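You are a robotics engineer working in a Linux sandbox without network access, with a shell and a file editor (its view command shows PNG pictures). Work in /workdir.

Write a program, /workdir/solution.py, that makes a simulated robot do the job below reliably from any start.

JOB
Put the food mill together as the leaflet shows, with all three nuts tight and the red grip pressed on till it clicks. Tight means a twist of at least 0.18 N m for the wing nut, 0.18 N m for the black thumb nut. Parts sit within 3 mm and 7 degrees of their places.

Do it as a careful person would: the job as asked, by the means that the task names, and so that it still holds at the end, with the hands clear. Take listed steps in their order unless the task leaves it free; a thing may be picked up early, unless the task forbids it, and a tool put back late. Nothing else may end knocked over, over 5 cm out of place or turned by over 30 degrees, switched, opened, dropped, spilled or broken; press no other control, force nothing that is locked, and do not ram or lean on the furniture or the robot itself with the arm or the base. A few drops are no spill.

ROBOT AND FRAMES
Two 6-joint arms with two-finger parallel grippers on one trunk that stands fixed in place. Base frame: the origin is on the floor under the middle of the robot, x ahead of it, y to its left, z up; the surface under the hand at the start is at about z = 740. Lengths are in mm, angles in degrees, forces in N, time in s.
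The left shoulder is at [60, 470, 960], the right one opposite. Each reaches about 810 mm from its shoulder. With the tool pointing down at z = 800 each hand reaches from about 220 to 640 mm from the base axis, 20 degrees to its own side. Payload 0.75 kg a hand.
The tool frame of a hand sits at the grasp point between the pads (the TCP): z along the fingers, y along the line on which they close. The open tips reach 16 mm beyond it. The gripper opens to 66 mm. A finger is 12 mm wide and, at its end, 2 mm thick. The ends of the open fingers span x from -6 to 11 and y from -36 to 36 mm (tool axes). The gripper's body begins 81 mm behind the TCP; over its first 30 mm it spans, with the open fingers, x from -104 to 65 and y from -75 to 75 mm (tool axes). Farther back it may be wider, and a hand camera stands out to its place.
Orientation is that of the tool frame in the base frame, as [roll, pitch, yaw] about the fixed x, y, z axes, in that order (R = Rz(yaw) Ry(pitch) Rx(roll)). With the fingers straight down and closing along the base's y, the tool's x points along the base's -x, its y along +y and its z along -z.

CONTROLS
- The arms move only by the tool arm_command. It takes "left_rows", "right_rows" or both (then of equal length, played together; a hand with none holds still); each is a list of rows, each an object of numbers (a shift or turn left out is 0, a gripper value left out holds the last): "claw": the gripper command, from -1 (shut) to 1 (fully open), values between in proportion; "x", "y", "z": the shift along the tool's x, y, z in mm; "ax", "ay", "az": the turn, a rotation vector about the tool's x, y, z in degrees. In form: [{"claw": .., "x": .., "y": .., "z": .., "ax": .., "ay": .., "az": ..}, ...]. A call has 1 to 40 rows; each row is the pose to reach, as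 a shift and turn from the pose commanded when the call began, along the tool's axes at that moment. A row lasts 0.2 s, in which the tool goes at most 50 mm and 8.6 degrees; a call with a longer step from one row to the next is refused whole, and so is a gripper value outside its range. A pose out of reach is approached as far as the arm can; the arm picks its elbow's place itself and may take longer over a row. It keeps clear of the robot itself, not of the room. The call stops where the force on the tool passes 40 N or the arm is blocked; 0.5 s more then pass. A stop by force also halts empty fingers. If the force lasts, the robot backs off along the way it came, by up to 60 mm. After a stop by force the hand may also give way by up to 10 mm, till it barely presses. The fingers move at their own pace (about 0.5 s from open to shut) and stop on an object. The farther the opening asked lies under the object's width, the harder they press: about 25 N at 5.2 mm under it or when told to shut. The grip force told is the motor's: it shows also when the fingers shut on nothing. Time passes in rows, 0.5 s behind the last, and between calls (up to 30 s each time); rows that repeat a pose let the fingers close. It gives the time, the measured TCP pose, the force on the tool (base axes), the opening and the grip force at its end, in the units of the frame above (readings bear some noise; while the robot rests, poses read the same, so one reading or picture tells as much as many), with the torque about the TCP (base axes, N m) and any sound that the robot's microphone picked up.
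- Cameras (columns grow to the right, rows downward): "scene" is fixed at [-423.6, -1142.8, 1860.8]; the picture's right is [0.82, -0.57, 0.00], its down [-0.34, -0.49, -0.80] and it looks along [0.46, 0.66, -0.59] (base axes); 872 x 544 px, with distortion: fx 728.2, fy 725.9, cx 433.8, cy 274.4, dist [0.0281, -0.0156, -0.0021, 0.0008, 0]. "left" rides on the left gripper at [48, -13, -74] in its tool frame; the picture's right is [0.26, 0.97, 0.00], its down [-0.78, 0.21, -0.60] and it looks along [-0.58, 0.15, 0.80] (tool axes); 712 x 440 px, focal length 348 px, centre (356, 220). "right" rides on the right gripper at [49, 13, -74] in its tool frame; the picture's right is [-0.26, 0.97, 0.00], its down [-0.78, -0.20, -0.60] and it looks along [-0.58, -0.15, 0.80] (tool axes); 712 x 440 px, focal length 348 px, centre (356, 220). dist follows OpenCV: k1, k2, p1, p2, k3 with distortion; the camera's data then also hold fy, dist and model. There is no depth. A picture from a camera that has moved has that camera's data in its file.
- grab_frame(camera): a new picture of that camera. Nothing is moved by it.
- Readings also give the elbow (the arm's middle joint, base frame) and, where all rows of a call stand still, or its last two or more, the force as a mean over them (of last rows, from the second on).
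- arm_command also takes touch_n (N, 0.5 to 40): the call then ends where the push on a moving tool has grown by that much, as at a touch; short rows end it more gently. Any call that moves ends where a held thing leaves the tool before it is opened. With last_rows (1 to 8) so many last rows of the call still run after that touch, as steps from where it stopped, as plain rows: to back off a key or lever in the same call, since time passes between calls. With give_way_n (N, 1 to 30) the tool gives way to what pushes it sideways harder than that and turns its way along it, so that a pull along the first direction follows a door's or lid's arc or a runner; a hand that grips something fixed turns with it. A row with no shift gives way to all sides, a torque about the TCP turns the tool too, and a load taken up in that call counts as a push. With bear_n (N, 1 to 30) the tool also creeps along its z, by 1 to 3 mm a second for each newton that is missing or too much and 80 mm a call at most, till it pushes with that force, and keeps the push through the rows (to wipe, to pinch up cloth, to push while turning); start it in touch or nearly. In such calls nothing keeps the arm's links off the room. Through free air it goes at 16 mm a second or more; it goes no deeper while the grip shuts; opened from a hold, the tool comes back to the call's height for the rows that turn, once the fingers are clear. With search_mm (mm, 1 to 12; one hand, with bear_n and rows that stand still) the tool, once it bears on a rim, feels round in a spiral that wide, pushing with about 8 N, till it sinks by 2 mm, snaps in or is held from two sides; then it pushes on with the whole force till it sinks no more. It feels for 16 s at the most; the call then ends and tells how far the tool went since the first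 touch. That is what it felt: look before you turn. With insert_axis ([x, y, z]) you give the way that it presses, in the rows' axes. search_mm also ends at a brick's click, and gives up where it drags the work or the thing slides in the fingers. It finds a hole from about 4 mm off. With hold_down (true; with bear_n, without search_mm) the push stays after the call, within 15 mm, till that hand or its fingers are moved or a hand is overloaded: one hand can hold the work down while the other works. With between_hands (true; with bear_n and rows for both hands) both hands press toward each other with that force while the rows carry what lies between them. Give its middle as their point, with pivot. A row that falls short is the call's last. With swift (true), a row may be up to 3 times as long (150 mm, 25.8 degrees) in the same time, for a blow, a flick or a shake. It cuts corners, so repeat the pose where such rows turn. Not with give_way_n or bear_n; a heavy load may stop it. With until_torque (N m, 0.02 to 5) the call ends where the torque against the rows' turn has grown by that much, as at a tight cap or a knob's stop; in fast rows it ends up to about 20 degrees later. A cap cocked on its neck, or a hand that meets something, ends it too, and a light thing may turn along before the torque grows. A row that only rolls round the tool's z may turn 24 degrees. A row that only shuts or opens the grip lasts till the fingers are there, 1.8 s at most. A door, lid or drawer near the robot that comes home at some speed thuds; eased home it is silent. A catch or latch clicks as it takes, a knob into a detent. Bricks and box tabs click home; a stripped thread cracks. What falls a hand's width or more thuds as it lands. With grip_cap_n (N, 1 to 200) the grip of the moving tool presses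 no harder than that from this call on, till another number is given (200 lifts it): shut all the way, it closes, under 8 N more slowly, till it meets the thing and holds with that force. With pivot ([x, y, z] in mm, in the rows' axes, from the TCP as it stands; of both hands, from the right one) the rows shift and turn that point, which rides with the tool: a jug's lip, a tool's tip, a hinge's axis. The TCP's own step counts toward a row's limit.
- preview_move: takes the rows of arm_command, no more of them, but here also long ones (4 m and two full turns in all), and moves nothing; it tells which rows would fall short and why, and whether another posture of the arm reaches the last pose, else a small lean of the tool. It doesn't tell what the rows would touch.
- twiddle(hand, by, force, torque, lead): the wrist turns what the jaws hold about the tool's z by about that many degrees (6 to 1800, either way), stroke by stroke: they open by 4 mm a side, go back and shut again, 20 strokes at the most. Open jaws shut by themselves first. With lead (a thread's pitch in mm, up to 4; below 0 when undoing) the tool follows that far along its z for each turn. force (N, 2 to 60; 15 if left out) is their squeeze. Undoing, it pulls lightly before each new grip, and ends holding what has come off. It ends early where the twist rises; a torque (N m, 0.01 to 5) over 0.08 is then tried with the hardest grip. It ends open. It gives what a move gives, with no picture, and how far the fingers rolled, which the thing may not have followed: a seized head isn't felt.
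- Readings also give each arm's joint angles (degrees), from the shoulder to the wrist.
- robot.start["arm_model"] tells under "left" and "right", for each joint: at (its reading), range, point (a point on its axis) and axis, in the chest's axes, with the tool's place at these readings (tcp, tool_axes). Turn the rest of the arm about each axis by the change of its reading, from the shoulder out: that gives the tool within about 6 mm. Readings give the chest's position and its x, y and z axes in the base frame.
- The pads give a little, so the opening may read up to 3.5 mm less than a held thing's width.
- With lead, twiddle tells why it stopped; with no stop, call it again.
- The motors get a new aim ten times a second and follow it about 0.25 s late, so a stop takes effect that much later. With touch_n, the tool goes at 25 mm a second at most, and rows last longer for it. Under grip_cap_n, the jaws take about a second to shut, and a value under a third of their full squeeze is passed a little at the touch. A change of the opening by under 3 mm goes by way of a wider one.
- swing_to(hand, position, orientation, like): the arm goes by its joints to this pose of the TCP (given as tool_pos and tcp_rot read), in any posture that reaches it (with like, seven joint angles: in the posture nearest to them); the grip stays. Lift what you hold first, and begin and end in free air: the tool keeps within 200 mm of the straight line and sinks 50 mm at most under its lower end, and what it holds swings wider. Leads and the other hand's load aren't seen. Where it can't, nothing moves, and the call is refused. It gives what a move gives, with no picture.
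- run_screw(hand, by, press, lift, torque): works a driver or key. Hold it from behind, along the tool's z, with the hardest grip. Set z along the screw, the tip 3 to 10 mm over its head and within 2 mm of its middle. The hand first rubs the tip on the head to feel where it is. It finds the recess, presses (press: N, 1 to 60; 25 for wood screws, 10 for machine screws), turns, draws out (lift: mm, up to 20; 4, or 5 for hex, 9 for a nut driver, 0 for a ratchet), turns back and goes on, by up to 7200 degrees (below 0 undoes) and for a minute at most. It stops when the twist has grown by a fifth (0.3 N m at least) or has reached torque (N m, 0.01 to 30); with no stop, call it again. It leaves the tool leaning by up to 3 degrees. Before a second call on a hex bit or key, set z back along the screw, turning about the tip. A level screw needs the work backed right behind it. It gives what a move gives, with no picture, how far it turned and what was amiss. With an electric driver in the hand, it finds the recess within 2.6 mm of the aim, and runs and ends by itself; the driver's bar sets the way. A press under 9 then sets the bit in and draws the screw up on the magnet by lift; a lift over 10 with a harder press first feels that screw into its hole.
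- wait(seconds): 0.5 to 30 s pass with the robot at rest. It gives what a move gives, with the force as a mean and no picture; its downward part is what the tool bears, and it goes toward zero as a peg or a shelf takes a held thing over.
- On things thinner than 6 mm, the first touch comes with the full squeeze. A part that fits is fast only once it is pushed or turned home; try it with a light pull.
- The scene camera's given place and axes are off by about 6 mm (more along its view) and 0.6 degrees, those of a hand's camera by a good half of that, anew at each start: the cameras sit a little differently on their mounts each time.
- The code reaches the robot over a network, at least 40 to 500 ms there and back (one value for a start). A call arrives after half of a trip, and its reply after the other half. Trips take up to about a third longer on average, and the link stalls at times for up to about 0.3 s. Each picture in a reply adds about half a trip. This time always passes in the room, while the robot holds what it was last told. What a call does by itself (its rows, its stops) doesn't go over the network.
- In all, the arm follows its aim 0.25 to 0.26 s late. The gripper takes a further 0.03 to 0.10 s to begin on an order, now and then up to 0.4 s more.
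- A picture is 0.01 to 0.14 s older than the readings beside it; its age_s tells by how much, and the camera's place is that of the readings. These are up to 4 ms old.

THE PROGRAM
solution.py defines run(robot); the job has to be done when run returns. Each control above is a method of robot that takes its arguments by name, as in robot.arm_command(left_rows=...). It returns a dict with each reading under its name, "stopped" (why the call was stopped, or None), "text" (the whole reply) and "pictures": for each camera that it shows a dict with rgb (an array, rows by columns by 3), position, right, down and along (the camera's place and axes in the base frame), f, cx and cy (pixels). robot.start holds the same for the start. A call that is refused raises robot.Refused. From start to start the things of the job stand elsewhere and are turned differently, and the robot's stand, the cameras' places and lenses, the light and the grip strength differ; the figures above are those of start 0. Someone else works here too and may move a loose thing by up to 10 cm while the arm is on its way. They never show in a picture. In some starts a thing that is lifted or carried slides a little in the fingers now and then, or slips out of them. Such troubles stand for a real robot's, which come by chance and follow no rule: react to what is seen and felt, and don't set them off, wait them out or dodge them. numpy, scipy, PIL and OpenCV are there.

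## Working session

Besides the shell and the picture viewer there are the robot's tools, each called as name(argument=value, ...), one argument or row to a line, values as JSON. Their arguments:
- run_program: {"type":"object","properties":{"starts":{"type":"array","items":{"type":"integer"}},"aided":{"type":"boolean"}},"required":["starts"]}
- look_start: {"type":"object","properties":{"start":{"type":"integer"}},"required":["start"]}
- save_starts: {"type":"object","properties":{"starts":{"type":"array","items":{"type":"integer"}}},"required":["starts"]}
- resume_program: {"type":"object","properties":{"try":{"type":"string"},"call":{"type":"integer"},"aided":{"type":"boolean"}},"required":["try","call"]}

Start 0 reads:
time: 0.0
left_tool_pos: [338.8, 97.0, 1022.8]
left_tcp_rot: [179.2, -0.6, 179.7]
left_force: [0.0, -0.1, -0.1]
left_wrist_torque: [0.02, -0.02, 0.0]
left_opening: 65.9
left_grip_force: 0.1
left_joint angles: [53.2, 22.4, 0.0, 66.1, 0.0, 92.5, 52.9]
left_elbow: [160.1, 333.3, 1215.7]
right_tool_pos: [268.4, -106.5, 1070.7]
right_tcp_rot: [-179.3, -0.5, -179.8]
right_force: [0.7, 0.6, 0.7]
right_wrist_torque: [-0.02, -0.04, -0.01]
right_opening: 65.9
right_grip_force: 0.1
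right_joint angles: [60.1, 12.6, 0.0, 71.5, 0.1, 96.7, 59.9]
right_elbow: [120.9, -365.1, 1240.9]
chest position: [-0.1, 0.1, 960.2]
chest axes: [[1.0, 0.0, 0.0], [0.0, 1.0, 0.0], [0.0, 0.0, 1.0]]
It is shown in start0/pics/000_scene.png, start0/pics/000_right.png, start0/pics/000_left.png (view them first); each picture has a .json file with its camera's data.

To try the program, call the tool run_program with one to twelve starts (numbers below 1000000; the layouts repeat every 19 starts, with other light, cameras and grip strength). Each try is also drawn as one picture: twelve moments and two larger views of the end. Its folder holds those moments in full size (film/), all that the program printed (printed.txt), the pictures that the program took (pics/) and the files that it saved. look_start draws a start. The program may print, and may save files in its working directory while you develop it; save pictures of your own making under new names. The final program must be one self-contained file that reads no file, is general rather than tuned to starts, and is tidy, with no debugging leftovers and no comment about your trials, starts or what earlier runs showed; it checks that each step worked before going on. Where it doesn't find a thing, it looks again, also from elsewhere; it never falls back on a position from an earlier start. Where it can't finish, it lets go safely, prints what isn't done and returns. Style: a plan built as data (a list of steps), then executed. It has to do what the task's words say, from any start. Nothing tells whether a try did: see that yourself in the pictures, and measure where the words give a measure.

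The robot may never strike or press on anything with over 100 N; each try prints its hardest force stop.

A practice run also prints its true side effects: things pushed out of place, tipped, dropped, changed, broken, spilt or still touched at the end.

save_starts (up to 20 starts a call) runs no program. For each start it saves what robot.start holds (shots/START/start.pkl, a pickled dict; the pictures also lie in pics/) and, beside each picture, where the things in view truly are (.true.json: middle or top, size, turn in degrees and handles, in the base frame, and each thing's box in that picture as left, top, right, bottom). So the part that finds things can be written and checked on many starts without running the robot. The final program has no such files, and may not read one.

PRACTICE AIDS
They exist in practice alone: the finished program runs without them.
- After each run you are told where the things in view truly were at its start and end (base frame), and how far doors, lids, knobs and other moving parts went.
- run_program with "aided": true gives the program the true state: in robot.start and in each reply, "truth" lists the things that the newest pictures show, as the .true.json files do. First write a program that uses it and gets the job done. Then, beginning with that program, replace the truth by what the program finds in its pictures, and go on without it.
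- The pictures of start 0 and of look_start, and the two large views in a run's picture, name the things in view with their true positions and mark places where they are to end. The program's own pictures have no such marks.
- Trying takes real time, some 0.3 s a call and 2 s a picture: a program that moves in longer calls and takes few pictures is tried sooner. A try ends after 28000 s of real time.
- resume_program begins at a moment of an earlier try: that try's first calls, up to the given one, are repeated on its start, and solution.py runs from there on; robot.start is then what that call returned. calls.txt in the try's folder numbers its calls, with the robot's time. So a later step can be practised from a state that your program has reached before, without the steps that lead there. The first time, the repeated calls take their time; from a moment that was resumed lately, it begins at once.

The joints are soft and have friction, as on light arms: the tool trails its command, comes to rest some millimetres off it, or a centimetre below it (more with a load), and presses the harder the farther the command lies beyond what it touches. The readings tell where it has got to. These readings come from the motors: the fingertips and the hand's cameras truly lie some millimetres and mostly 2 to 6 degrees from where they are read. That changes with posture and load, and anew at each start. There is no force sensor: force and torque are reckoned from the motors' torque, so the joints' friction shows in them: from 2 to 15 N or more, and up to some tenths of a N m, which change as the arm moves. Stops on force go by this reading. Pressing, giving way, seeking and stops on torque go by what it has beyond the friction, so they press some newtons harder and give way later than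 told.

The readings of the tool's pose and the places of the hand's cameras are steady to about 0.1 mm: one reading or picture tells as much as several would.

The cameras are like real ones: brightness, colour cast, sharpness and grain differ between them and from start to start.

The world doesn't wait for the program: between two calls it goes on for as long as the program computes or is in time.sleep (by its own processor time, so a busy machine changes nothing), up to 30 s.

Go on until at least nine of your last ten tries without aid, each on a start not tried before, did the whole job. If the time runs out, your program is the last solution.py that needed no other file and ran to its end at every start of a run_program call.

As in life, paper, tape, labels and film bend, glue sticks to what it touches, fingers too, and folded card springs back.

```bash
cd /workdir; ls -laR . | head -50; cat start0/pics/*.json; nproc; free -g; python3 -c "import sys,numpy,scipy,cv2;print(sys.version,numpy.__version__,scipy.__version__,cv2.__version__)"
```

```text
.:
total 16
drwxr-xr-x  4 agent agent 4096 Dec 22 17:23 .
drwxr-xr-x 22 root  root  4096 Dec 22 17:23 ..
drwxr-xr-x  2 agent agent 4096 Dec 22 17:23 pics
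drwxr-xr-x  3 agent agent 4096 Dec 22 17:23 start0

./pics:
total 8
drwxr-xr-x 2 agent agent 4096 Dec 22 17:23 .
drwxr-xr-x 4 agent agent 4096 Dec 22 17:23 ..

./start0:
total 12
drwxr-xr-x 3 agent agent 4096 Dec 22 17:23 .
drwxr-xr-x 4 agent agent 4096 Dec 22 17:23 ..
drwxr-xr-x 2 agent agent 4096 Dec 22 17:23 pics

./start0/pics:
total 1344
drwxr-xr-x 2 agent agent   4096 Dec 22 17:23 .
drwxr-xr-x 3 agent agent   4096 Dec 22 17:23 ..
-rw-r--r-- 1 agent agent    194 Jan  1  1970 000_left.json
-rw-r--r-- 1 agent agent 397147 Jan  1  1970 000_left.png
-rw-r--r-- 1 agent agent    197 Jan  1  1970 000_right.json
-rw-r--r-- 1 agent agent 389953 Jan  1  1970 000_right.png
-rw-r--r-- 1 agent agent    278 Jan  1  1970 000_scene.json
-rw-r--r-- 1 agent agent 564633 Jan  1  1970 000_scene.png
{"position": [291.6, 84.4, 1097.7], "right": [-0.2508, 0.9679, 0.0168], "down": [0.7832, 0.1926, 0.5913], "along": [0.569, 0.1615, -0.8063], "f": 348.1, "cx": 356.0, "cy": 220.0, "age_s": 0.031}{"position": [219.7, -93.2, 1144.4], "right": [0.252, 0.9676, -0.0136], "down": [0.7817, -0.1952, 0.5924], "along": [0.5705, -0.1599, -0.8055], "f": 348.1, "cx": 356.0, "cy": 220.0, "age_s": 0.044}{"position": [-423.6, -1142.8, 1860.8], "right": [0.8197, -0.5727, 0.0], "down": [-0.3405, -0.4873, -0.8042], "along": [0.4606, 0.6592, -0.5944], "f": 728.2, "cx": 433.8, "cy": 274.4, "fy": 725.9, "dist": [0.0281, -0.0156, -0.0021, 0.0008, 0], "model": "radial", "age_s": 0.041}2
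               total        used        free      shared  buff/cache   available
Mem:               3           0           3           0           0           3
Swap:              0           0           0
3.13.15 (main, Aug  5 2026, 12:25:43) [GCC 15.3.0] 2.3.5 1.16.1 4.12.0
```

View /workdir/start0/pics/000_scene.png

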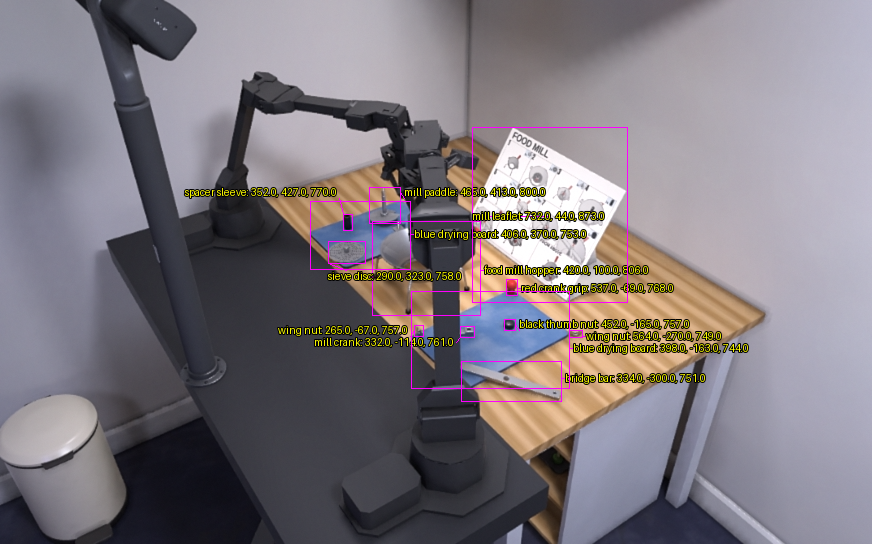

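View /workdir/start0/pics/000_right.png

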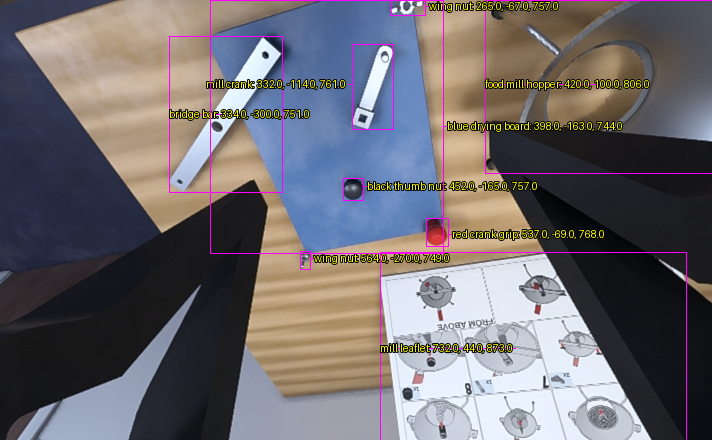

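View /workdir/start0/pics/000_left.png

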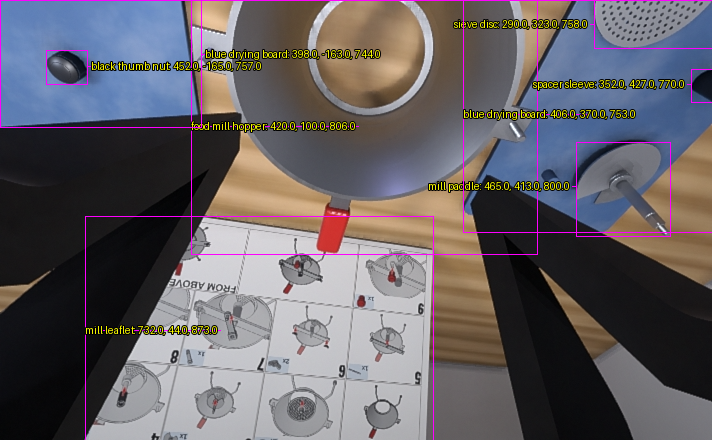

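save_starts(
  starts=[0,1,2,3,4,5,6,7,8,9,10,11,12,13,14,15,16,17,18],
)

```text
shots/0: start.pkl, pics/000_scene.true.json, pics/000_right.true.json, pics/000_left.true.json
shots/1: start.pkl, pics/000_scene.true.json, pics/000_right.true.json, pics/000_left.true.json
shots/2: start.pkl, pics/000_scene.true.json, pics/000_right.true.json, pics/000_left.true.json
shots/3: start.pkl, pics/000_scene.true.json, pics/000_right.true.json, pics/000_left.true.json
shots/4: start.pkl, pics/000_scene.true.json, pics/000_right.true.json, pics/000_left.true.json
shots/5: start.pkl, pics/000_scene.true.json, pics/000_right.true.json, pics/000_left.true.json
shots/6: start.pkl, pics/000_scene.true.json, pics/000_right.true.json, pics/000_left.true.json
shots/7: start.pkl, pics/000_scene.true.json, pics/000_right.true.json, pics/000_left.true.json
shots/8: start.pkl, pics/000_scene.true.json, pics/000_right.true.json, pics/000_left.true.json
shots/9: start.pkl, pics/000_scene.true.json, pics/000_right.true.json, pics/000_left.true.json
shots/10: start.pkl, pics/000_scene.true.json, pics/000_right.true.json, pics/000_left.true.json
shots/11: start.pkl, pics/000_scene.true.json, pics/000_right.true.json, pics/000_left.true.json
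shots/12: start.pkl, pics/000_scene.true.json, pics/000_right.true.json, pics/000_left.true.json
shots/13: start.pkl, pics/000_scene.true.json, pics/000_right.true.json, pics/000_left.true.json
shots/14: start.pkl, pics/000_scene.true.json, pics/000_right.true.json, pics/000_left.true.json
shots/15: start.pkl, pics/000_scene.true.json, pics/000_right.true.json, pics/000_left.true.json
shots/16: start.pkl, pics/000_scene.true.json, pics/000_right.true.json, pics/000_left.true.json
shots/17: start.pkl, pics/000_scene.true.json, pics/000_right.true.json, pics/000_left.true.json
shots/18: start.pkl, pics/000_scene.true.json, pics/000_right.true.json, pics/000_left.true.json
```

```bash
cd /workdir; ls -R shots/0; cat shots/0/pics/000_scene.true.json; echo; python3 -c "
import pickle
d=pickle.load(open('shots/0/start.pkl','rb'))
for k,v in d.items():
    if k=='pictures':
        for c,p in v.items(): print(c,{kk:(vv if kk!='rgb' else vv.shape) for kk,vv in p.items()})
    else: print(k,':',v)
"
```

```text
shots/0:
pics
start.pkl

shots/0/pics:
000_left.json
000_left.png
000_left.true.json
000_right.json
000_right.png
000_right.true.json
000_scene.json
000_scene.png
000_scene.true.json
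{"time_s": 0.0, "things": [{"name": "food mill hopper", "centre": [420.0, 100.0, 806.0], "size": [236.0, 272.0, 132.0], "yaw": -93.0, "tilt": 0, "foot_top_z": [740.0, 872.0], "box": [372, 221, 480, 315]}, {"name": "sieve disc", "centre": [290.0, 323.0, 758.0], "size": [100.0, 100.0, 19.0], "yaw": 27.0, "tilt": 0, "foot_top_z": [749.0, 768.0], "box": [328, 241, 365, 263]}, {"name": "mill paddle", "centre": [465.0, 413.0, 800.0], "size": [92.0, 92.0, 102.0], "yaw": 11.0, "tilt": 0, "foot_top_z": [749.0, 851.0], "box": [369, 187, 400, 223]}, {"name": "spacer sleeve", "centre": [352.0, 427.0, 770.0], "size": [22.0, 22.0, 42.0], "yaw": 28.0, "tilt": 0, "foot_top_z": [749.0, 791.0], "box": [343, 214, 352, 230]}, {"name": "bridge bar", "centre": [334.0, -300.0, 751.0], "size": [236.0, 22.0, 8.0], "yaw": -55.0, "tilt": 4, "foot_top_z": [740.0, 762.0], "box": [461, 361, 561, 401]}, {"name": "mill crank", "centre": [332.0, -114.0, 761.0], "size": [87.0, 20.0, 24.0], "yaw": 148.0, "tilt": 0, "foot_top_z": [749.0, 773.0], "box": [460, 326, 474, 337]}, {"name": "wing nut", "centre": [564.0, -270.0, 749.0], "size": [32.0, 14.0, 17.0], "yaw": 145.0, "tilt": 1, "foot_top_z": [740.0, 757.0], "box": [569, 330, 582, 337]}, {"name": "wing nut", "centre": [265.0, -67.0, 757.0], "size": [32.0, 14.0, 17.0], "yaw": 90.0, "tilt": 0, "foot_top_z": [749.0, 766.0], "box": [414, 325, 423, 336]}, {"name": "black thumb nut", "centre": [452.0, -165.0, 757.0], "size": [26.0, 26.0, 17.0], "yaw": 29.0, "tilt": 0, "foot_top_z": [749.0, 766.0], "box": [504, 319, 515, 330]}, {"name": "red crank grip", "centre": [537.0, -69.0, 768.0], "size": [28.0, 28.0, 38.0], "yaw": 115.0, "tilt": 0, "foot_top_z": [749.0, 787.0], "box": [506, 279, 517, 295]}, {"name": "blue drying board", "centre": [398.0, -163.0, 744.0],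 "size": [210.0, 310.0, 9.0], "yaw": -89.0, "tilt": 0, "foot_top_z": [740.0, 749.0], "box": [411, 291, 569, 388]}, {"name": "blue drying board", "centre": [406.0, 370.0, 753.0], "size": [210.0, 310.0, 27.0], "yaw": -90.0, "tilt": 0, "foot_top_z": [740.0, 767.0], "box": [310, 201, 410, 269]}, {"name": "mill leaflet", "centre": [732.0, 44.0, 873.0], "size": [420.0, 193.0, 265.0], "yaw": -91.0, "tilt": 0, "foot_top_z": [740.0, 1005.0], "box": [472, 127, 627, 302]}]}
stopped : None
text : time: 0.0
left_tool_pos: [338.8, 97.0, 1022.8]
left_tcp_rot: [179.2, -0.6, 179.7]
left_force: [0.0, -0.1, -0.1]
left_wrist_torque: [0.02, -0.02, 0.0]
left_opening: 65.9
left_grip_force: 0.1
left_joint angles: [53.2, 22.4, 0.0, 66.1, 0.0, 92.5, 52.9]
left_elbow: [160.1, 333.3, 1215.7]
right_tool_pos: [268.4, -106.5, 1070.7]
right_tcp_rot: [-179.3, -0.5, -179.8]
right_force: [0.7, 0.6, 0.7]
right_wrist_torque: [-0.02, -0.04, -0.01]
right_opening: 65.9
right_grip_force: 0.1
right_joint angles: [60.1, 12.6, 0.0, 71.5, 0.1, 96.7, 59.9]
right_elbow: [120.9, -365.1, 1240.9]
chest position: [-0.1, 0.1, 960.2]
chest axes: [[1.0, 0.0, 0.0], [0.0, 1.0, 0.0], [0.0, 0.0, 1.0]]
time : 0.0
left_tool_pos : [338.8, 97.0, 1022.8]
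left_tcp_rot : [179.2, -0.6, 179.7]
left_force : [0.0, -0.1, -0.1]
left_wrist_torque : [0.02, -0.02, 0.0]
left_opening : 65.9
left_grip_force : 0.1
left_joint angles : [53.2, 22.4, 0.0, 66.1, 0.0, 92.5, 52.9]
left_elbow : [160.1, 333.3, 1215.7]
right_tool_pos : [268.4, -106.5, 1070.7]
right_tcp_rot : [-179.3, -0.5, -179.8]
right_force : [0.7, 0.6, 0.7]
right_wrist_torque : [-0.02, -0.04, -0.01]
right_opening : 65.9
right_grip_force : 0.1
right_joint angles : [60.1, 12.6, 0.0, 71.5, 0.1, 96.7, 59.9]
right_elbow : [120.9, -365.1, 1240.9]
chest position : [-0.1, 0.1, 960.2]
chest axes : [[1.0, 0.0, 0.0], [0.0, 1.0, 0.0], [0.0, 0.0, 1.0]]
scene {'position': array([ -423.6, -1142.8,  1860.8]), 'right': array([ 0.8197, -0.5727,  0.    ]), 'down': array([-0.3405, -0.4873, -0.8042]), 'along': array([ 0.4606,  0.6592, -0.5944]), 'f': 728.2, 'cx': 433.8, 'cy': 274.4, 'fy': 725.9, 'dist': array([ 0.0281, -0.0156, -0.0021,  0.0008,  0.    ]), 'model': 'radial', 'age_s': 0.041, 'rgb': (544, 872, 3)}
right {'position': array([ 219.7,  -93.2, 1144.4]), 'right': array([ 0.252 ,  0.9676, -0.0136]), 'down': array([ 0.7817, -0.1952,  0.5924]), 'along': array([ 0.5705, -0.1599, -0.8055]), 'f': 348.1, 'cx': 356.0, 'cy': 220.0, 'age_s': 0.044, 'rgb': (440, 712, 3)}
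left {'position': array([ 291.6,   84.4, 1097.7]), 'right': array([-0.2508,  0.9679,  0.0168]), 'down': array([0.7832, 0.1926, 0.5913]), 'along': array([ 0.569 ,  0.1615, -0.8063]), 'f': 348.1, 'cx': 356.0, 'cy': 220.0, 'age_s': 0.031, 'rgb': (440, 712, 3)}
arm_model : {'left': {'at': [53.2, 22.39, 0.0, 66.1, 0.04, 92.53, 52.86], 'range': [[-175.0, 175.0], [-104.0, 70.0], [0.0, 0.0], [2.0, 178.0], [-175.0, 175.0], [-105.0, 126.0], [-175.0, 175.0]], 'point': [[60.0, 470.0, -48.0], [60.0, 470.0, 0.0], [60.0, 470.0, 0.0], [161.4, 334.4, 254.7], [281.2, 174.3, 260.0], [341.1, 94.3, 262.7], [339.9, 95.7, 157.9]], 'axis': [[0.0, 0.0, -1.0], [0.8007, 0.599, 0.0], [0.0, 0.0, 0.0], [0.8007, 0.599, 0.0], [-0.5988, 0.8004, -0.0265], [0.8007, 0.599, -0.0006], [0.0111, -0.0137, 0.9998]], 'slides': [False, False, False, False, False, False, False], 'tcp': [338.9, 97.0, 62.9], 'tool_axes': [[-0.9999, 0.005, 0.0104], [0.0051, 0.9999, 0.0137], [-0.0103, 0.0137, -0.9999]]}, 'right': {'at': [60.15, 12.63, 0.0, 71.52, 0.1, 96.75, 59.87], 'range': [[-175.0, 175.0], [-104.0, 70.0], [0.0, 0.0], [2.0, 178.0], [-175.0, 175.0], [-105.0, 126.0], [-175.0, 175.0]], 'point': [[60.0, -470.0, -48.1], [60.0, -470.0, 0.0], [60.0, -470.0, 0.0], [121.6, -362.7, 279.7], [220.6, -190.2, 300.1], [270.1, -103.9, 310.3], [269.2, -105.2, 205.6]], 'axis': [[0.0, 0.0, 1.0], [-0.8673, 0.4978, 0.0], [0.0, 0.0, 0.0], [-0.8673, 0.4978, 0.0], [0.4952, 0.8628, 0.102], [-0.8674, 0.4976, 0.0017], [-0.0092, -0.0127, -0.9999]], 'slides': [False, False, False, False, False, False, False], 'tcp': [268.4, -106.4, 110.6], 'tool_axes': [[-1.0, -0.0041, 0.0085], [-0.0042, 0.9999, -0.0127], [-0.0084, -0.0127, -0.9999]]}}
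```

```bash
cd /workdir; python3 -c "
import json,pickle
for s in range(19):
    t=json.load(open(f'shots/{s}/pics/000_scene.true.json'))['things']
    names={(x['name'],tuple(x['centre'])):x for x in t}
    for c in ['left','right']:
        for x in json.load(open(f'shots/{s}/pics/000_{c}.true.json'))['things']:
            names.setdefault((x['name'],tuple(x['centre'])),x)
    d=pickle.load(open(f'shots/{s}/start.pkl','rb'))
    print('START',s,d['left_tool_pos'],d['right_tool_pos'],d['chest position'],d['pictures']['scene']['position'],d['pictures']['left']['f'],d['pictures']['left']['rgb'].shape)
    for k,x in sorted(names.items()):
        print('   ',x['name'].ljust(20),x['centre'],x['size'],x['yaw'],x['tilt'],x['foot_top_z'])
"
```

```text
START 0 [338.8, 97.0, 1022.8] [268.4, -106.5, 1070.7] [-0.1, 0.1, 960.2] [ -423.6 -1142.8  1860.8] 348.1 (440, 712, 3)
    black thumb nut      [452.0, -165.0, 757.0] [26.0, 26.0, 17.0] 29.0 0 [749.0, 766.0]
    blue drying board    [398.0, -163.0, 744.0] [210.0, 310.0, 9.0] -89.0 0 [740.0, 749.0]
    blue drying board    [406.0, 370.0, 753.0] [210.0, 310.0, 27.0] -90.0 0 [740.0, 767.0]
    bridge bar           [334.0, -300.0, 751.0] [236.0, 22.0, 8.0] -55.0 4 [740.0, 762.0]
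    food mill hopper     [420.0, 100.0, 806.0] [236.0, 272.0, 132.0] -93.0 0 [740.0, 872.0]
    mill crank           [332.0, -114.0, 761.0] [87.0, 20.0, 24.0] 148.0 0 [749.0, 773.0]
    mill leaflet         [732.0, 44.0, 873.0] [420.0, 193.0, 265.0] -91.0 0 [740.0, 1005.0]
    mill paddle          [465.0, 413.0, 800.0] [92.0, 92.0, 102.0] 11.0 0 [749.0, 851.0]
    red crank grip       [537.0, -69.0, 768.0] [28.0, 28.0, 38.0] 115.0 0 [749.0, 787.0]
    sieve disc           [290.0, 323.0, 758.0] [100.0, 100.0, 19.0] 27.0 0 [749.0, 768.0]
    spacer sleeve        [352.0, 427.0, 770.0] [22.0, 22.0, 42.0] 28.0 0 [749.0, 791.0]
    wing nut             [265.0, -67.0, 757.0] [32.0, 14.0, 17.0] 90.0 0 [749.0, 766.0]
    wing nut             [564.0, -270.0, 749.0] [32.0, 14.0, 17.0] 145.0 1 [740.0, 757.0]
START 1 [337.9, 101.0, 1023.2] [292.0, -198.9, 1106.9] [-0.1, 0.1, 959.9] [ 171.9 -881.6 1341.2] 348.1 (440, 712, 3)
    black thumb nut      [280.0, -54.0, 748.0] [26.0, 26.0, 17.0] 17.0 0 [740.0, 757.0]
    blue drying board    [456.0, 270.0, 753.0] [210.0, 310.0, 27.0] -90.0 0 [740.0, 767.0]
    blue drying board    [463.0, -266.0, 744.0] [210.0, 310.0, 9.0] -88.0 0 [740.0, 749.0]
    bridge bar           [488.0, -478.0, 744.0] [236.0, 22.0, 8.0] -4.0 0 [740.0, 748.0]
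    food mill hopper     [483.0, 18.0, 806.0] [236.0, 272.0, 132.0] -86.0 0 [740.0, 872.0]
    mill crank           [312.0, -192.0, 761.0] [87.0, 20.0, 24.0] -151.0 0 [748.0, 773.0]
    mill paddle          [602.0, 234.0, 800.0] [92.0, 92.0, 102.0] -50.0 0 [749.0, 851.0]
    red crank grip       [436.0, -267.0, 768.0] [28.0, 28.0, 38.0] 95.0 0 [749.0, 787.0]
    sieve disc           [318.0, 280.0, 758.0] [100.0, 100.0, 19.0] 105.0 0 [749.0, 768.0]
    spacer sleeve        [426.0, 401.0, 751.0] [22.0, 22.0, 42.0] 2.0 90 [736.0, 766.0]
    wing nut             [492.0, -255.0, 757.0] [32.0, 14.0, 17.0] 166.0 0 [749.0, 766.0]
    wing nut             [494.0, -152.0, 752.0] [32.0, 14.0, 17.0] 91.0 48 [734.0, 770.0]
START 2 [343.2, 78.6, 1023.4] [332.4, -254.2, 1085.5] [-0.3, 0.1, 960.1] [  98.6 -675.5 2034. ] 348.1 (440, 712, 3)
    black thumb nut      [376.0, -207.0, 757.0] [26.0, 26.0, 17.0] 10.0 0 [749.0, 766.0]
    blue drying board    [448.0, -216.0, 744.0] [210.0, 310.0, 9.0] -92.0 0 [740.0, 749.0]
    blue drying board    [491.0, 322.0, 753.0] [210.0, 310.0, 27.0] -79.0 0 [740.0, 767.0]
    bridge bar           [486.0, -397.0, 744.0] [236.0, 22.0, 8.0] 18.0 0 [740.0, 748.0]
    food mill hopper     [400.0, 35.0, 806.0] [236.0, 272.0, 132.0] 88.0 0 [740.0, 872.0]
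    mill crank           [418.0, -290.0, 761.0] [87.0, 20.0, 24.0] 3.0 0 [749.0, 773.0]
    mill paddle          [538.0, 241.0, 800.0] [92.0, 92.0, 102.0] 93.0 0 [749.0, 851.0]
    red crank grip       [314.0, -307.0, 768.0] [28.0, 28.0, 38.0] -173.0 0 [749.0, 787.0]
    sieve disc           [363.0, 384.0, 758.0] [100.0, 100.0, 19.0] -118.0 0 [749.0, 768.0]
    spacer sleeve        [598.0, 76.0, 761.0] [22.0, 22.0, 42.0] -167.0 0 [740.0, 782.0]
    wing nut             [368.0, -150.0, 757.0] [32.0, 14.0, 17.0] 99.0 0 [749.0, 766.0]
    wing nut             [431.0, -91.0, 746.0] [32.0, 14.0, 17.0] 173.0 122 [736.0, 757.0]
START 3 [327.9, 131.9, 1023.8] [270.8, -100.9, 1094.1] [-0.0, -0.1, 960.0] [-127.6  569.4 1573.8] 348.1 (440, 712, 3)
    black thumb nut      [350.0, -128.0, 757.0] [26.0, 26.0, 17.0] -81.0 0 [749.0, 766.0]
    blue drying board    [440.0, -155.0, 744.0] [210.0, 310.0, 9.0] -92.0 0 [740.0, 749.0]
    blue drying board    [450.0, 374.0, 753.0] [210.0, 310.0, 27.0] -85.0 0 [740.0, 767.0]
    bridge bar           [482.0, -302.0, 751.0] [236.0, 22.0, 8.0] 79.0 3 [740.0, 761.0]
    food mill hopper     [476.0, 100.0, 806.0] [236.0, 272.0, 132.0] -90.0 0 [740.0, 872.0]
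    mill crank           [575.0, -73.0, 761.0] [87.0, 20.0, 24.0] 26.0 0 [749.0, 773.0]
    mill paddle          [518.0, 458.0, 800.0] [92.0, 92.0, 102.0] -94.0 0 [749.0, 851.0]
    red crank grip       [290.0, 136.0, 759.0] [28.0, 28.0, 38.0] -180.0 0 [740.0, 778.0]
    sieve disc           [365.0, 312.0, 758.0] [100.0, 100.0, 19.0] 7.0 0 [749.0, 768.0]
    spacer sleeve        [648.0, 204.0, 761.0] [22.0, 22.0, 42.0] -96.0 0 [740.0, 782.0]
    wing nut             [305.0, 67.0, 748.0] [32.0, 14.0, 17.0] 1.0 0 [740.0, 757.0]
    wing nut             [333.0, -314.0, 748.0] [32.0, 14.0, 17.0] 160.0 0 [740.0, 757.0]
START 4 [329.0, 129.0, 1025.2] [304.4, -179.4, 1104.0] [-0.0, -0.1, 960.0] [  56.4 -991.9 1620.2] 348.1 (440, 712, 3)
    black thumb nut      [578.0, -276.0, 754.0] [26.0, 26.0, 17.0] -93.0 32 [740.0, 768.0]
    blue drying board    [520.0, -161.0, 744.0] [210.0, 310.0, 9.0] -91.0 0 [740.0, 749.0]
    blue drying board    [535.0, 369.0, 753.0] [210.0, 310.0, 27.0] -92.0 0 [740.0, 767.0]
    bridge bar           [519.0, -231.0, 753.0] [236.0, 22.0, 8.0] -1.0 0 [749.0, 757.0]
    food mill hopper     [521.0, 122.0, 806.0] [236.0, 272.0, 132.0] 91.0 0 [740.0, 872.0]
    mill crank           [509.0, -56.0, 761.0] [87.0, 20.0, 24.0] -100.0 12 [740.0, 782.0]
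    mill paddle          [481.0, 505.0, 793.0] [92.0, 92.0, 102.0] -147.0 22 [721.0, 864.0]
    red crank grip       [517.0, -327.0, 759.0] [28.0, 28.0, 38.0] 37.0 0 [740.0, 778.0]
    sieve disc           [627.0, 444.0, 758.0] [100.0, 100.0, 19.0] 107.0 0 [749.0, 768.0]
    spacer sleeve        [341.0, 267.0, 761.0] [22.0, 22.0, 42.0] -11.0 0 [740.0, 782.0]
    wing nut             [394.0, -322.0, 748.0] [32.0, 14.0, 17.0] 10.0 0 [740.0, 757.0]
    wing nut             [601.0, -132.0, 757.0] [32.0, 14.0, 17.0] -137.0 0 [749.0, 766.0]
START 5 [341.4, 88.2, 1023.1] [369.8, -192.3, 1024.0] [-0.2, 0.2, 960.0] [  37.  -352.7 1706.1] 348.1 (440, 712, 3)
    black thumb nut      [500.0, -344.0, 748.0] [26.0, 26.0, 17.0] -12.0 0 [740.0, 757.0]
    blue drying board    [456.0, -220.0, 744.0] [210.0, 310.0, 9.0] -90.0 0 [740.0, 749.0]
    blue drying board    [456.0, 320.0, 753.0] [210.0, 310.0, 27.0] -90.0 0 [740.0, 767.0]
    bridge bar           [388.0, -218.0, 753.0] [236.0, 22.0, 8.0] -79.0 0 [749.0, 757.0]
    food mill hopper     [476.0, 50.0, 806.0] [236.0, 272.0, 132.0] -90.0 0 [740.0, 872.0]
    mill crank           [300.0, 45.0, 752.0] [87.0, 20.0, 24.0] 77.0 0 [740.0, 764.0]
    mill paddle          [395.0, 484.0, 791.0] [92.0, 92.0, 102.0] -46.0 0 [740.0, 842.0]
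    red crank grip       [280.0, -149.0, 753.0] [28.0, 28.0, 38.0] -88.0 80 [733.0, 773.0]
    sieve disc           [329.0, 289.0, 758.0] [100.0, 100.0, 19.0] 123.0 0 [749.0, 768.0]
    spacer sleeve        [635.0, 287.0, 761.0] [22.0, 22.0, 42.0] -41.0 0 [740.0, 782.0]
    wing nut             [469.0, -141.0, 757.0] [32.0, 14.0, 17.0] -175.0 0 [749.0, 766.0]
    wing nut             [663.0, -190.0, 748.0] [32.0, 14.0, 17.0] 70.0 0 [740.0, 757.0]
START 6 [332.4, 118.7, 1024.7] [372.4, -188.4, 1024.4] [0.0, -0.1, 959.9] [ -30.6 -977.4 1772.6] 348.1 (440, 712, 3)
    black thumb nut      [463.0, -204.0, 757.0] [26.0, 26.0, 17.0] 36.0 0 [749.0, 766.0]
    blue drying board    [456.0, -270.0, 744.0] [210.0, 310.0, 9.0] -90.0 0 [740.0, 749.0]
    blue drying board    [496.0, 264.0, 753.0] [210.0, 310.0, 27.0] -90.0 0 [740.0, 767.0]
    bridge bar           [635.0, -336.0, 751.0] [236.0, 22.0, 8.0] -160.0 4 [740.0, 763.0]
    food mill hopper     [409.0, 0.0, 806.0] [236.0, 272.0, 132.0] 94.0 0 [740.0, 872.0]
    mill crank           [612.0, -196.0, 761.0] [87.0, 20.0, 24.0] -26.0 1 [748.0, 773.0]
    mill paddle          [390.0, 465.0, 791.0] [92.0, 92.0, 102.0] -67.0 0 [740.0, 842.0]
    red crank grip       [606.0, -87.0, 759.0] [28.0, 28.0, 38.0] -152.0 0 [740.0, 778.0]
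    sieve disc           [340.0, 241.0, 758.0] [100.0, 100.0, 19.0] 90.0 11 [740.0, 777.0]
    spacer sleeve        [345.0, 319.0, 770.0] [22.0, 22.0, 42.0] 145.0 0 [749.0, 791.0]
    wing nut             [296.0, -152.0, 746.0] [32.0, 14.0, 17.0] 31.0 122 [736.0, 757.0]
    wing nut             [341.0, -430.0, 748.0] [32.0, 14.0, 17.0] -112.0 0 [740.0, 757.0]
START 7 [276.9, 83.9, 1093.6] [323.5, -141.1, 1043.5] [0.1, -0.1, 960.0] [  28.8 -494.1 1615.4] 348.1 (440, 712, 3)
    black thumb nut      [621.0, -69.0, 754.0] [26.0, 26.0, 17.0] 161.0 29 [739.0, 768.0]
    blue drying board    [492.0, -163.0, 744.0] [210.0, 310.0, 9.0] -100.0 0 [740.0, 749.0]
    bridge bar           [474.0, -310.0, 750.0] [236.0, 22.0, 8.0] -68.0 3 [740.0, 761.0]
    food mill hopper     [510.0, 104.0, 806.0] [236.0, 272.0, 132.0] -89.0 0 [740.0, 872.0]
    mill crank           [369.0, -86.0, 761.0] [87.0, 20.0, 24.0] -160.0 0 [749.0, 773.0]
    mill paddle          [642.0, 383.0, 800.0] [92.0, 92.0, 102.0] 144.0 0 [749.0, 851.0]
    red crank grip       [334.0, -200.0, 768.0] [28.0, 28.0, 38.0] -24.0 0 [749.0, 787.0]
    sieve disc           [388.0, 413.0, 758.0] [100.0, 100.0, 19.0] -172.0 0 [749.0, 768.0]
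    spacer sleeve        [553.0, 460.0, 770.0] [22.0, 22.0, 42.0] -65.0 0 [749.0, 791.0]
    wing nut             [600.0, -248.0, 757.0] [32.0, 14.0, 17.0] -144.0 0 [749.0, 766.0]
    wing nut             [634.0, -205.0, 757.0] [32.0, 14.0, 17.0] 170.0 0 [749.0, 766.0]
START 8 [271.4, 100.1, 1071.0] [378.0, -269.2, 1044.5] [0.0, 0.0, 960.1] [-377.3 -907.3 2197.3] 348.1 (440, 712, 3)
    black thumb nut      [650.0, -215.0, 748.0] [26.0, 26.0, 17.0] 160.0 0 [740.0, 757.0]
    blue drying board    [456.0, -270.0, 744.0] [210.0, 310.0, 9.0] -90.0 0 [740.0, 749.0]
    blue drying board    [467.0, 265.0, 753.0] [210.0, 310.0, 27.0] -82.0 0 [740.0, 767.0]
    bridge bar           [406.0, -408.0, 749.0] [236.0, 22.0, 8.0] 15.0 7 [740.0, 758.0]
    food mill hopper     [476.0, 0.0, 806.0] [236.0, 272.0, 132.0] -90.0 0 [740.0, 872.0]
    mill crank           [291.0, -189.0, 759.0] [87.0, 20.0, 24.0] -64.0 14 [740.0, 777.0]
    mill paddle          [355.0, 384.0, 792.0] [92.0, 92.0, 102.0] -149.0 14 [727.0, 857.0]
    red crank grip       [601.0, -333.0, 768.0] [28.0, 28.0, 38.0] 167.0 0 [749.0, 787.0]
    sieve disc           [448.0, 216.0, 758.0] [100.0, 100.0, 19.0] -79.0 0 [749.0, 768.0]
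    spacer sleeve        [486.0, 338.0, 770.0] [22.0, 22.0, 42.0] -85.0 0 [749.0, 791.0]
    wing nut             [296.0, -103.0, 748.0] [32.0, 14.0, 17.0] -7.0 0 [740.0, 757.0]
    wing nut             [507.0, -143.0, 748.0] [32.0, 14.0, 17.0] -169.0 0 [740.0, 757.0]
START 9 [316.7, 156.7, 1024.0] [335.6, -106.7, 1048.4] [-0.1, -0.1, 960.0] [ 261.8 -695.9 1522.8] 348.1 (440, 712, 3)
    black thumb nut      [322.0, -146.0, 748.0] [26.0, 26.0, 17.0] 49.0 0 [740.0, 757.0]
    blue drying board    [514.0, -158.0, 744.0] [210.0, 310.0, 9.0] -92.0 0 [740.0, 749.0]
    blue drying board    [531.0, 360.0, 753.0] [210.0, 310.0, 27.0] -84.0 0 [740.0, 767.0]
    bridge bar           [579.0, -299.0, 751.0] [236.0, 22.0, 8.0] -119.0 4 [740.0, 762.0]
    food mill hopper     [516.0, 95.0, 806.0] [236.0, 272.0, 132.0] -87.0 0 [740.0, 872.0]
    mill crank           [694.0, -146.0, 758.0] [87.0, 20.0, 24.0] 12.0 8 [740.0, 776.0]
    mill paddle          [608.0, 418.0, 800.0] [92.0, 92.0, 102.0] 113.0 0 [749.0, 851.0]
    red crank grip       [476.0, -352.0, 759.0] [28.0, 28.0, 38.0] -131.0 0 [740.0, 778.0]
    sieve disc           [411.0, 327.0, 758.0] [100.0, 100.0, 19.0] 32.0 0 [749.0, 768.0]
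    spacer sleeve        [470.0, 434.0, 770.0] [22.0, 22.0, 42.0] -174.0 0 [749.0, 791.0]
    wing nut             [558.0, -84.0, 757.0] [32.0, 14.0, 17.0] -97.0 0 [749.0, 766.0]
    wing nut             [619.0, -129.0, 757.0] [32.0, 14.0, 17.0] 123.0 0 [749.0, 766.0]
START 10 [287.9, 5.7, 1021.8] [322.1, -304.5, 1102.6] [0.1, 0.0, 960.1] [ -27.  -990.  2263.7] 348.1 (440, 712, 3)
    black thumb nut      [497.0, -437.0, 748.0] [26.0, 26.0, 17.0] 64.0 0 [740.0, 757.0]
    blue drying board    [503.0, 268.0, 753.0] [210.0, 310.0, 27.0] -94.0 0 [740.0, 767.0]
    blue drying board    [506.0, -270.0, 744.0] [210.0, 310.0, 9.0] -90.0 0 [740.0, 749.0]
    bridge bar           [457.0, -338.0, 753.0] [236.0, 22.0, 8.0] -173.0 0 [749.0, 757.0]
    food mill hopper     [511.0, 14.0, 806.0] [236.0, 272.0, 132.0] -91.0 0 [740.0, 872.0]
    mill crank           [338.0, -170.0, 757.0] [87.0, 20.0, 24.0] 108.0 18 [739.0, 776.0]
    mill paddle          [501.0, 247.0, 800.0] [92.0, 92.0, 102.0] 176.0 0 [749.0, 851.0]
    red crank grip       [535.0, -154.0, 759.0] [28.0, 28.0, 38.0] 108.0 0 [740.0, 778.0]
    sieve disc           [381.0, 336.0, 758.0] [100.0, 100.0, 19.0] 93.0 0 [749.0, 768.0]
    spacer sleeve        [341.0, 2.0, 761.0] [22.0, 22.0, 42.0] -142.0 0 [740.0, 782.0]
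    wing nut             [415.0, -403.0, 748.0] [32.0, 14.0, 17.0] -21.0 0 [740.0, 757.0]
    wing nut             [478.0, -141.0, 748.0] [32.0, 14.0, 17.0] 83.0 0 [740.0, 757.0]
START 11 [276.8, 80.8, 1050.2] [324.8, -137.9, 1024.5] [-0.1, 0.1, 960.1] [ 194.3 -732.2 1462.8] 348.1 (440, 712, 3)
    black thumb nut      [581.0, -329.0, 748.0] [26.0, 26.0, 17.0] -102.0 0 [740.0, 757.0]
    blue drying board    [456.0, -170.0, 744.0] [210.0, 310.0, 9.0] -90.0 0 [740.0, 749.0]
    bridge bar           [395.0, -260.0, 753.0] [236.0, 22.0, 8.0] 24.0 0 [749.0, 757.0]
    food mill hopper     [514.0, 89.0, 806.0] [236.0, 272.0, 132.0] 179.0 0 [740.0, 872.0]
    mill crank           [609.0, -191.0, 761.0] [87.0, 20.0, 24.0] 81.0 0 [749.0, 773.0]
    mill paddle          [606.0, 292.0, 800.0] [92.0, 92.0, 102.0] -85.0 0 [749.0, 851.0]
    red crank grip       [325.0, -96.0, 768.0] [28.0, 28.0, 38.0] -128.0 0 [749.0, 787.0]
    sieve disc           [381.0, 422.0, 758.0] [100.0, 100.0, 19.0] 146.0 0 [749.0, 768.0]
    wing nut             [294.0, -35.0, 748.0] [32.0, 14.0, 17.0] -155.0 0 [740.0, 757.0]
    wing nut             [404.0, -103.0, 757.0] [32.0, 14.0, 17.0] 131.0 0 [749.0, 766.0]
START 12 [316.2, 158.0, 1059.4] [283.7, -54.6, 1064.6] [0.0, -0.0, 960.1] [ 242.9  647.5 1656.9] 348.1 (440, 712, 3)
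    black thumb nut      [280.0, -18.0, 748.0] [26.0, 26.0, 17.0] -109.0 0 [740.0, 757.0]
    blue drying board    [457.0, 417.0, 753.0] [210.0, 310.0, 27.0] -95.0 0 [740.0, 767.0]
    blue drying board    [472.0, -117.0, 744.0] [210.0, 310.0, 9.0] -93.0 0 [740.0, 749.0]
    bridge bar           [423.0, -270.0, 750.0] [236.0, 22.0, 8.0] -111.0 3 [740.0, 761.0]
    food mill hopper     [439.0, 154.0, 806.0] [236.0, 272.0, 132.0] -92.0 0 [740.0, 872.0]
    mill crank           [408.0, -2.0, 759.0] [87.0, 20.0, 24.0] -168.0 23 [740.0, 779.0]
    mill paddle          [564.0, 440.0, 800.0] [92.0, 92.0, 102.0] 32.0 0 [749.0, 851.0]
    red crank grip       [283.0, -95.0, 759.0] [28.0, 28.0, 38.0] -37.0 0 [740.0, 778.0]
    sieve disc           [314.0, 368.0, 758.0] [100.0, 100.0, 19.0] 9.0 0 [749.0, 768.0]
    spacer sleeve        [421.0, 452.0, 770.0] [22.0, 22.0, 42.0] 13.0 0 [749.0, 791.0]
    wing nut             [486.0, -64.0, 757.0] [32.0, 14.0, 17.0] -93.0 0 [749.0, 766.0]
    wing nut             [589.0, -190.0, 757.0] [32.0, 14.0, 17.0] -77.0 0 [749.0, 766.0]
START 13 [282.0, 61.4, 1062.3] [371.2, -241.1, 1046.1] [0.1, -0.2, 960.0] [ 154.8 -564.  1761. ] 348.1 (440, 712, 3)
    black thumb nut      [647.0, -256.0, 748.0] [26.0, 26.0, 17.0] -58.0 0 [740.0, 757.0]
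    blue drying board    [443.0, 269.0, 753.0] [210.0, 310.0, 27.0] -92.0 0 [740.0, 767.0]
    blue drying board    [456.0, -270.0, 744.0] [210.0, 310.0, 9.0] -90.0 0 [740.0, 749.0]
    bridge bar           [536.0, -440.0, 744.0] [236.0, 22.0, 8.0] 24.0 0 [740.0, 748.0]
    food mill hopper     [460.0, 7.0, 806.0] [236.0, 272.0, 132.0] -95.0 0 [740.0, 872.0]
    mill crank           [279.0, 2.0, 752.0] [87.0, 20.0, 24.0] 103.0 0 [740.0, 764.0]
    mill paddle          [376.0, 414.0, 792.0] [92.0, 92.0, 102.0] -151.0 10 [730.0, 854.0]
    sieve disc           [281.0, 225.0, 758.0] [100.0, 100.0, 19.0] -69.0 12 [734.0, 781.0]
    spacer sleeve        [548.0, 336.0, 770.0] [22.0, 22.0, 42.0] 113.0 0 [749.0, 791.0]
    wing nut             [393.0, -277.0, 757.0] [32.0, 14.0, 17.0] -59.0 0 [749.0, 766.0]
    wing nut             [651.0, -314.0, 748.0] [32.0, 14.0, 17.0] -83.0 0 [740.0, 757.0]
START 14 [339.0, 97.7, 1022.8] [320.2, -147.9, 1023.8] [0.1, -0.0, 959.9] [ 286.8 -701.7 1555.7] 348.1 (440, 712, 3)
    black thumb nut      [515.0, -159.0, 757.0] [26.0, 26.0, 17.0] 162.0 0 [749.0, 766.0]
    blue drying board    [461.0, 358.0, 753.0] [210.0, 310.0, 27.0] -88.0 0 [740.0, 767.0]
    blue drying board    [483.0, -173.0, 744.0] [210.0, 310.0, 9.0] -91.0 0 [740.0, 749.0]
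    bridge bar           [619.0, -267.0, 753.0] [236.0, 22.0, 8.0] 156.0 0 [749.0, 757.0]
    food mill hopper     [445.0, 93.0, 806.0] [236.0, 272.0, 132.0] -90.0 0 [740.0, 872.0]
    mill crank           [321.0, -83.0, 759.0] [87.0, 20.0, 24.0] -1.0 10 [740.0, 779.0]
    mill paddle          [586.0, 300.0, 800.0] [92.0, 92.0, 102.0] -59.0 0 [749.0, 851.0]
    red crank grip       [408.0, -108.0, 768.0] [28.0, 28.0, 38.0] -169.0 0 [749.0, 787.0]
    sieve disc           [337.0, 364.0, 758.0] [100.0, 100.0, 19.0] -94.0 0 [749.0, 768.0]
    spacer sleeve        [472.0, 446.0, 770.0] [22.0, 22.0, 42.0] -39.0 0 [749.0, 791.0]
    wing nut             [369.0, -218.0, 757.0] [32.0, 14.0, 17.0] 115.0 0 [749.0, 766.0]
    wing nut             [552.0, -61.0, 752.0] [32.0, 14.0, 17.0] 89.0 49 [735.0, 770.0]
START 15 [312.1, 166.8, 1055.9] [266.6, -110.9, 1072.3] [-0.1, 0.1, 960.1] [-207.6 -683.4 2342.1] 348.1 (440, 712, 3)
    black thumb nut      [378.0, -18.0, 757.0] [26.0, 26.0, 17.0] -180.0 0 [749.0, 766.0]
    blue drying board    [456.0, -120.0, 744.0] [210.0, 310.0, 9.0] -90.0 0 [740.0, 749.0]
    blue drying board    [456.0, 420.0, 753.0] [210.0, 310.0, 27.0] -90.0 0 [740.0, 767.0]
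    bridge bar           [549.0, -232.0, 752.0] [236.0, 22.0, 8.0] -150.0 7 [740.0, 764.0]
    food mill hopper     [476.0, 150.0, 806.0] [236.0, 272.0, 132.0] -90.0 0 [740.0, 872.0]
    mill crank           [541.0, -20.0, 761.0] [87.0, 20.0, 24.0] 46.0 0 [749.0, 773.0]
    mill paddle          [573.0, 432.0, 800.0] [92.0, 92.0, 102.0] 132.0 0 [749.0, 851.0]
    red crank grip       [280.0, 48.0, 759.0] [28.0, 28.0, 38.0] -133.0 0 [740.0, 778.0]
    sieve disc           [322.0, 369.0, 758.0] [100.0, 100.0, 19.0] -149.0 0 [749.0, 768.0]
    spacer sleeve        [446.0, 292.0, 761.0] [22.0, 22.0, 42.0] 89.0 0 [740.0, 782.0]
    wing nut             [331.0, -16.0, 757.0] [32.0, 14.0, 17.0] -43.0 0 [749.0, 766.0]
    wing nut             [401.0, -285.0, 748.0] [32.0, 14.0, 17.0] -101.0 0 [740.0, 757.0]
START 16 [332.1, 118.4, 1023.0] [291.1, -200.7, 1136.8] [0.1, -0.0, 960.0] [ 240.6 -842.1 1454.1] 348.1 (440, 712, 3)
    black thumb nut      [590.0, -456.0, 748.0] [26.0, 26.0, 17.0] 14.0 0 [740.0, 757.0]
    blue drying board    [506.0, 270.0, 753.0] [210.0, 310.0, 27.0] -90.0 0 [740.0, 767.0]
    bridge bar           [520.0, -337.0, 753.0] [236.0, 22.0, 8.0] -3.0 0 [749.0, 757.0]
    food mill hopper     [526.0, 0.0, 806.0] [236.0, 272.0, 132.0] -90.0 0 [740.0, 872.0]
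    mill crank           [551.0, -237.0, 761.0] [87.0, 20.0, 24.0] -91.0 0 [749.0, 773.0]
    mill paddle          [532.0, 445.0, 791.0] [92.0, 92.0, 102.0] 176.0 0 [740.0, 842.0]
    red crank grip       [413.0, -260.0, 768.0] [28.0, 28.0, 38.0] 120.0 0 [749.0, 787.0]
    sieve disc           [430.0, 192.0, 758.0] [100.0, 100.0, 19.0] -14.0 0 [749.0, 768.0]
    spacer sleeve        [605.0, 351.0, 770.0] [22.0, 22.0, 42.0] -106.0 0 [749.0, 791.0]
    wing nut             [364.0, -55.0, 748.0] [32.0, 14.0, 17.0] 100.0 0 [740.0, 757.0]
    wing nut             [669.0, -185.0, 757.0] [32.0, 14.0, 17.0] -85.0 0 [749.0, 766.0]
START 17 [277.1, 81.4, 1071.6] [326.4, -132.8, 1023.8] [-0.0, 0.2, 959.9] [ -224.8 -1158.1  2006.3] 348.1 (440, 712, 3)
    black thumb nut      [433.0, -115.0, 757.0] [26.0, 26.0, 17.0] 20.0 0 [749.0, 766.0]
    blue drying board    [468.0, -204.0, 744.0] [210.0, 310.0, 9.0] -87.0 0 [740.0, 749.0]
    bridge bar           [570.0, -323.0, 752.0] [236.0, 22.0, 8.0] 98.0 4 [740.0, 764.0]
    food mill hopper     [476.0, 50.0, 806.0] [236.0, 272.0, 132.0] -90.0 0 [740.0, 872.0]
    mill crank           [386.0, -181.0, 761.0] [87.0, 20.0, 24.0] -99.0 0 [749.0, 773.0]
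    mill paddle          [587.0, 257.0, 800.0] [92.0, 92.0, 102.0] 179.0 0 [749.0, 851.0]
    red crank grip       [474.0, -394.0, 759.0] [28.0, 28.0, 38.0] -89.0 0 [740.0, 778.0]
    sieve disc           [453.0, 276.0, 758.0] [100.0, 100.0, 19.0] -135.0 0 [749.0, 768.0]
    spacer sleeve        [322.0, 472.0, 761.0] [22.0, 22.0, 42.0] -39.0 0 [740.0, 782.0]
    wing nut             [503.0, -79.0, 746.0] [32.0, 14.0, 17.0] -3.0 122 [736.0, 757.0]
    wing nut             [555.0, -121.0, 757.0] [32.0, 14.0, 17.0] 1.0 0 [749.0, 766.0]
START 18 [278.7, 75.5, 1093.2] [271.2, -99.9, 1071.7] [0.1, -0.2, 960.0] [  75.2 -801.5 1468. ] 348.1 (440, 712, 3)
    black thumb nut      [412.0, -104.0, 757.0] [26.0, 26.0, 17.0] 4.0 0 [749.0, 766.0]
    blue drying board    [485.0, -201.0, 744.0] [210.0, 310.0, 9.0] -88.0 0 [740.0, 749.0]
    bridge bar           [498.0, -402.0, 744.0] [236.0, 22.0, 8.0] 150.0 0 [740.0, 748.0]
    food mill hopper     [524.0, 49.0, 806.0] [236.0, 272.0, 132.0] 89.0 0 [740.0, 872.0]
    mill crank           [326.0, -13.0, 752.0] [87.0, 20.0, 24.0] -96.0 0 [740.0, 764.0]
    mill paddle          [516.0, 457.0, 792.0] [92.0, 92.0, 102.0] -111.0 11 [731.0, 853.0]
    red crank grip       [321.0, 96.0, 759.0] [28.0, 28.0, 38.0] -172.0 0 [740.0, 778.0]
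    sieve disc           [308.0, 268.0, 758.0] [100.0, 100.0, 19.0] -152.0 0 [749.0, 768.0]
    spacer sleeve        [375.0, 399.0, 770.0] [22.0, 22.0, 42.0] -17.0 0 [749.0, 791.0]
    wing nut             [347.0, -158.0, 757.0] [32.0, 14.0, 17.0] 121.0 0 [749.0, 766.0]
    wing nut             [387.0, -273.0, 757.0] [32.0, 14.0, 17.0] 140.0 0 [749.0, 766.0]
```

```bash
cd /workdir; python3 -c "
from PIL import Image
import numpy as np
ims=[Image.open(f'shots/{s}/pics/000_scene.png').convert('RGB') for s in range(19)]
for k in range(0,19,6):
    W=Image.new('RGB',(872*2,544*3))
    for i,im in enumerate(ims[k:k+6]): W.paste(im,((i%2)*872,(i//2)*544))
    W.save(f'/tmp/sc{k//6}.png')
"
```

```text
(no output)
```

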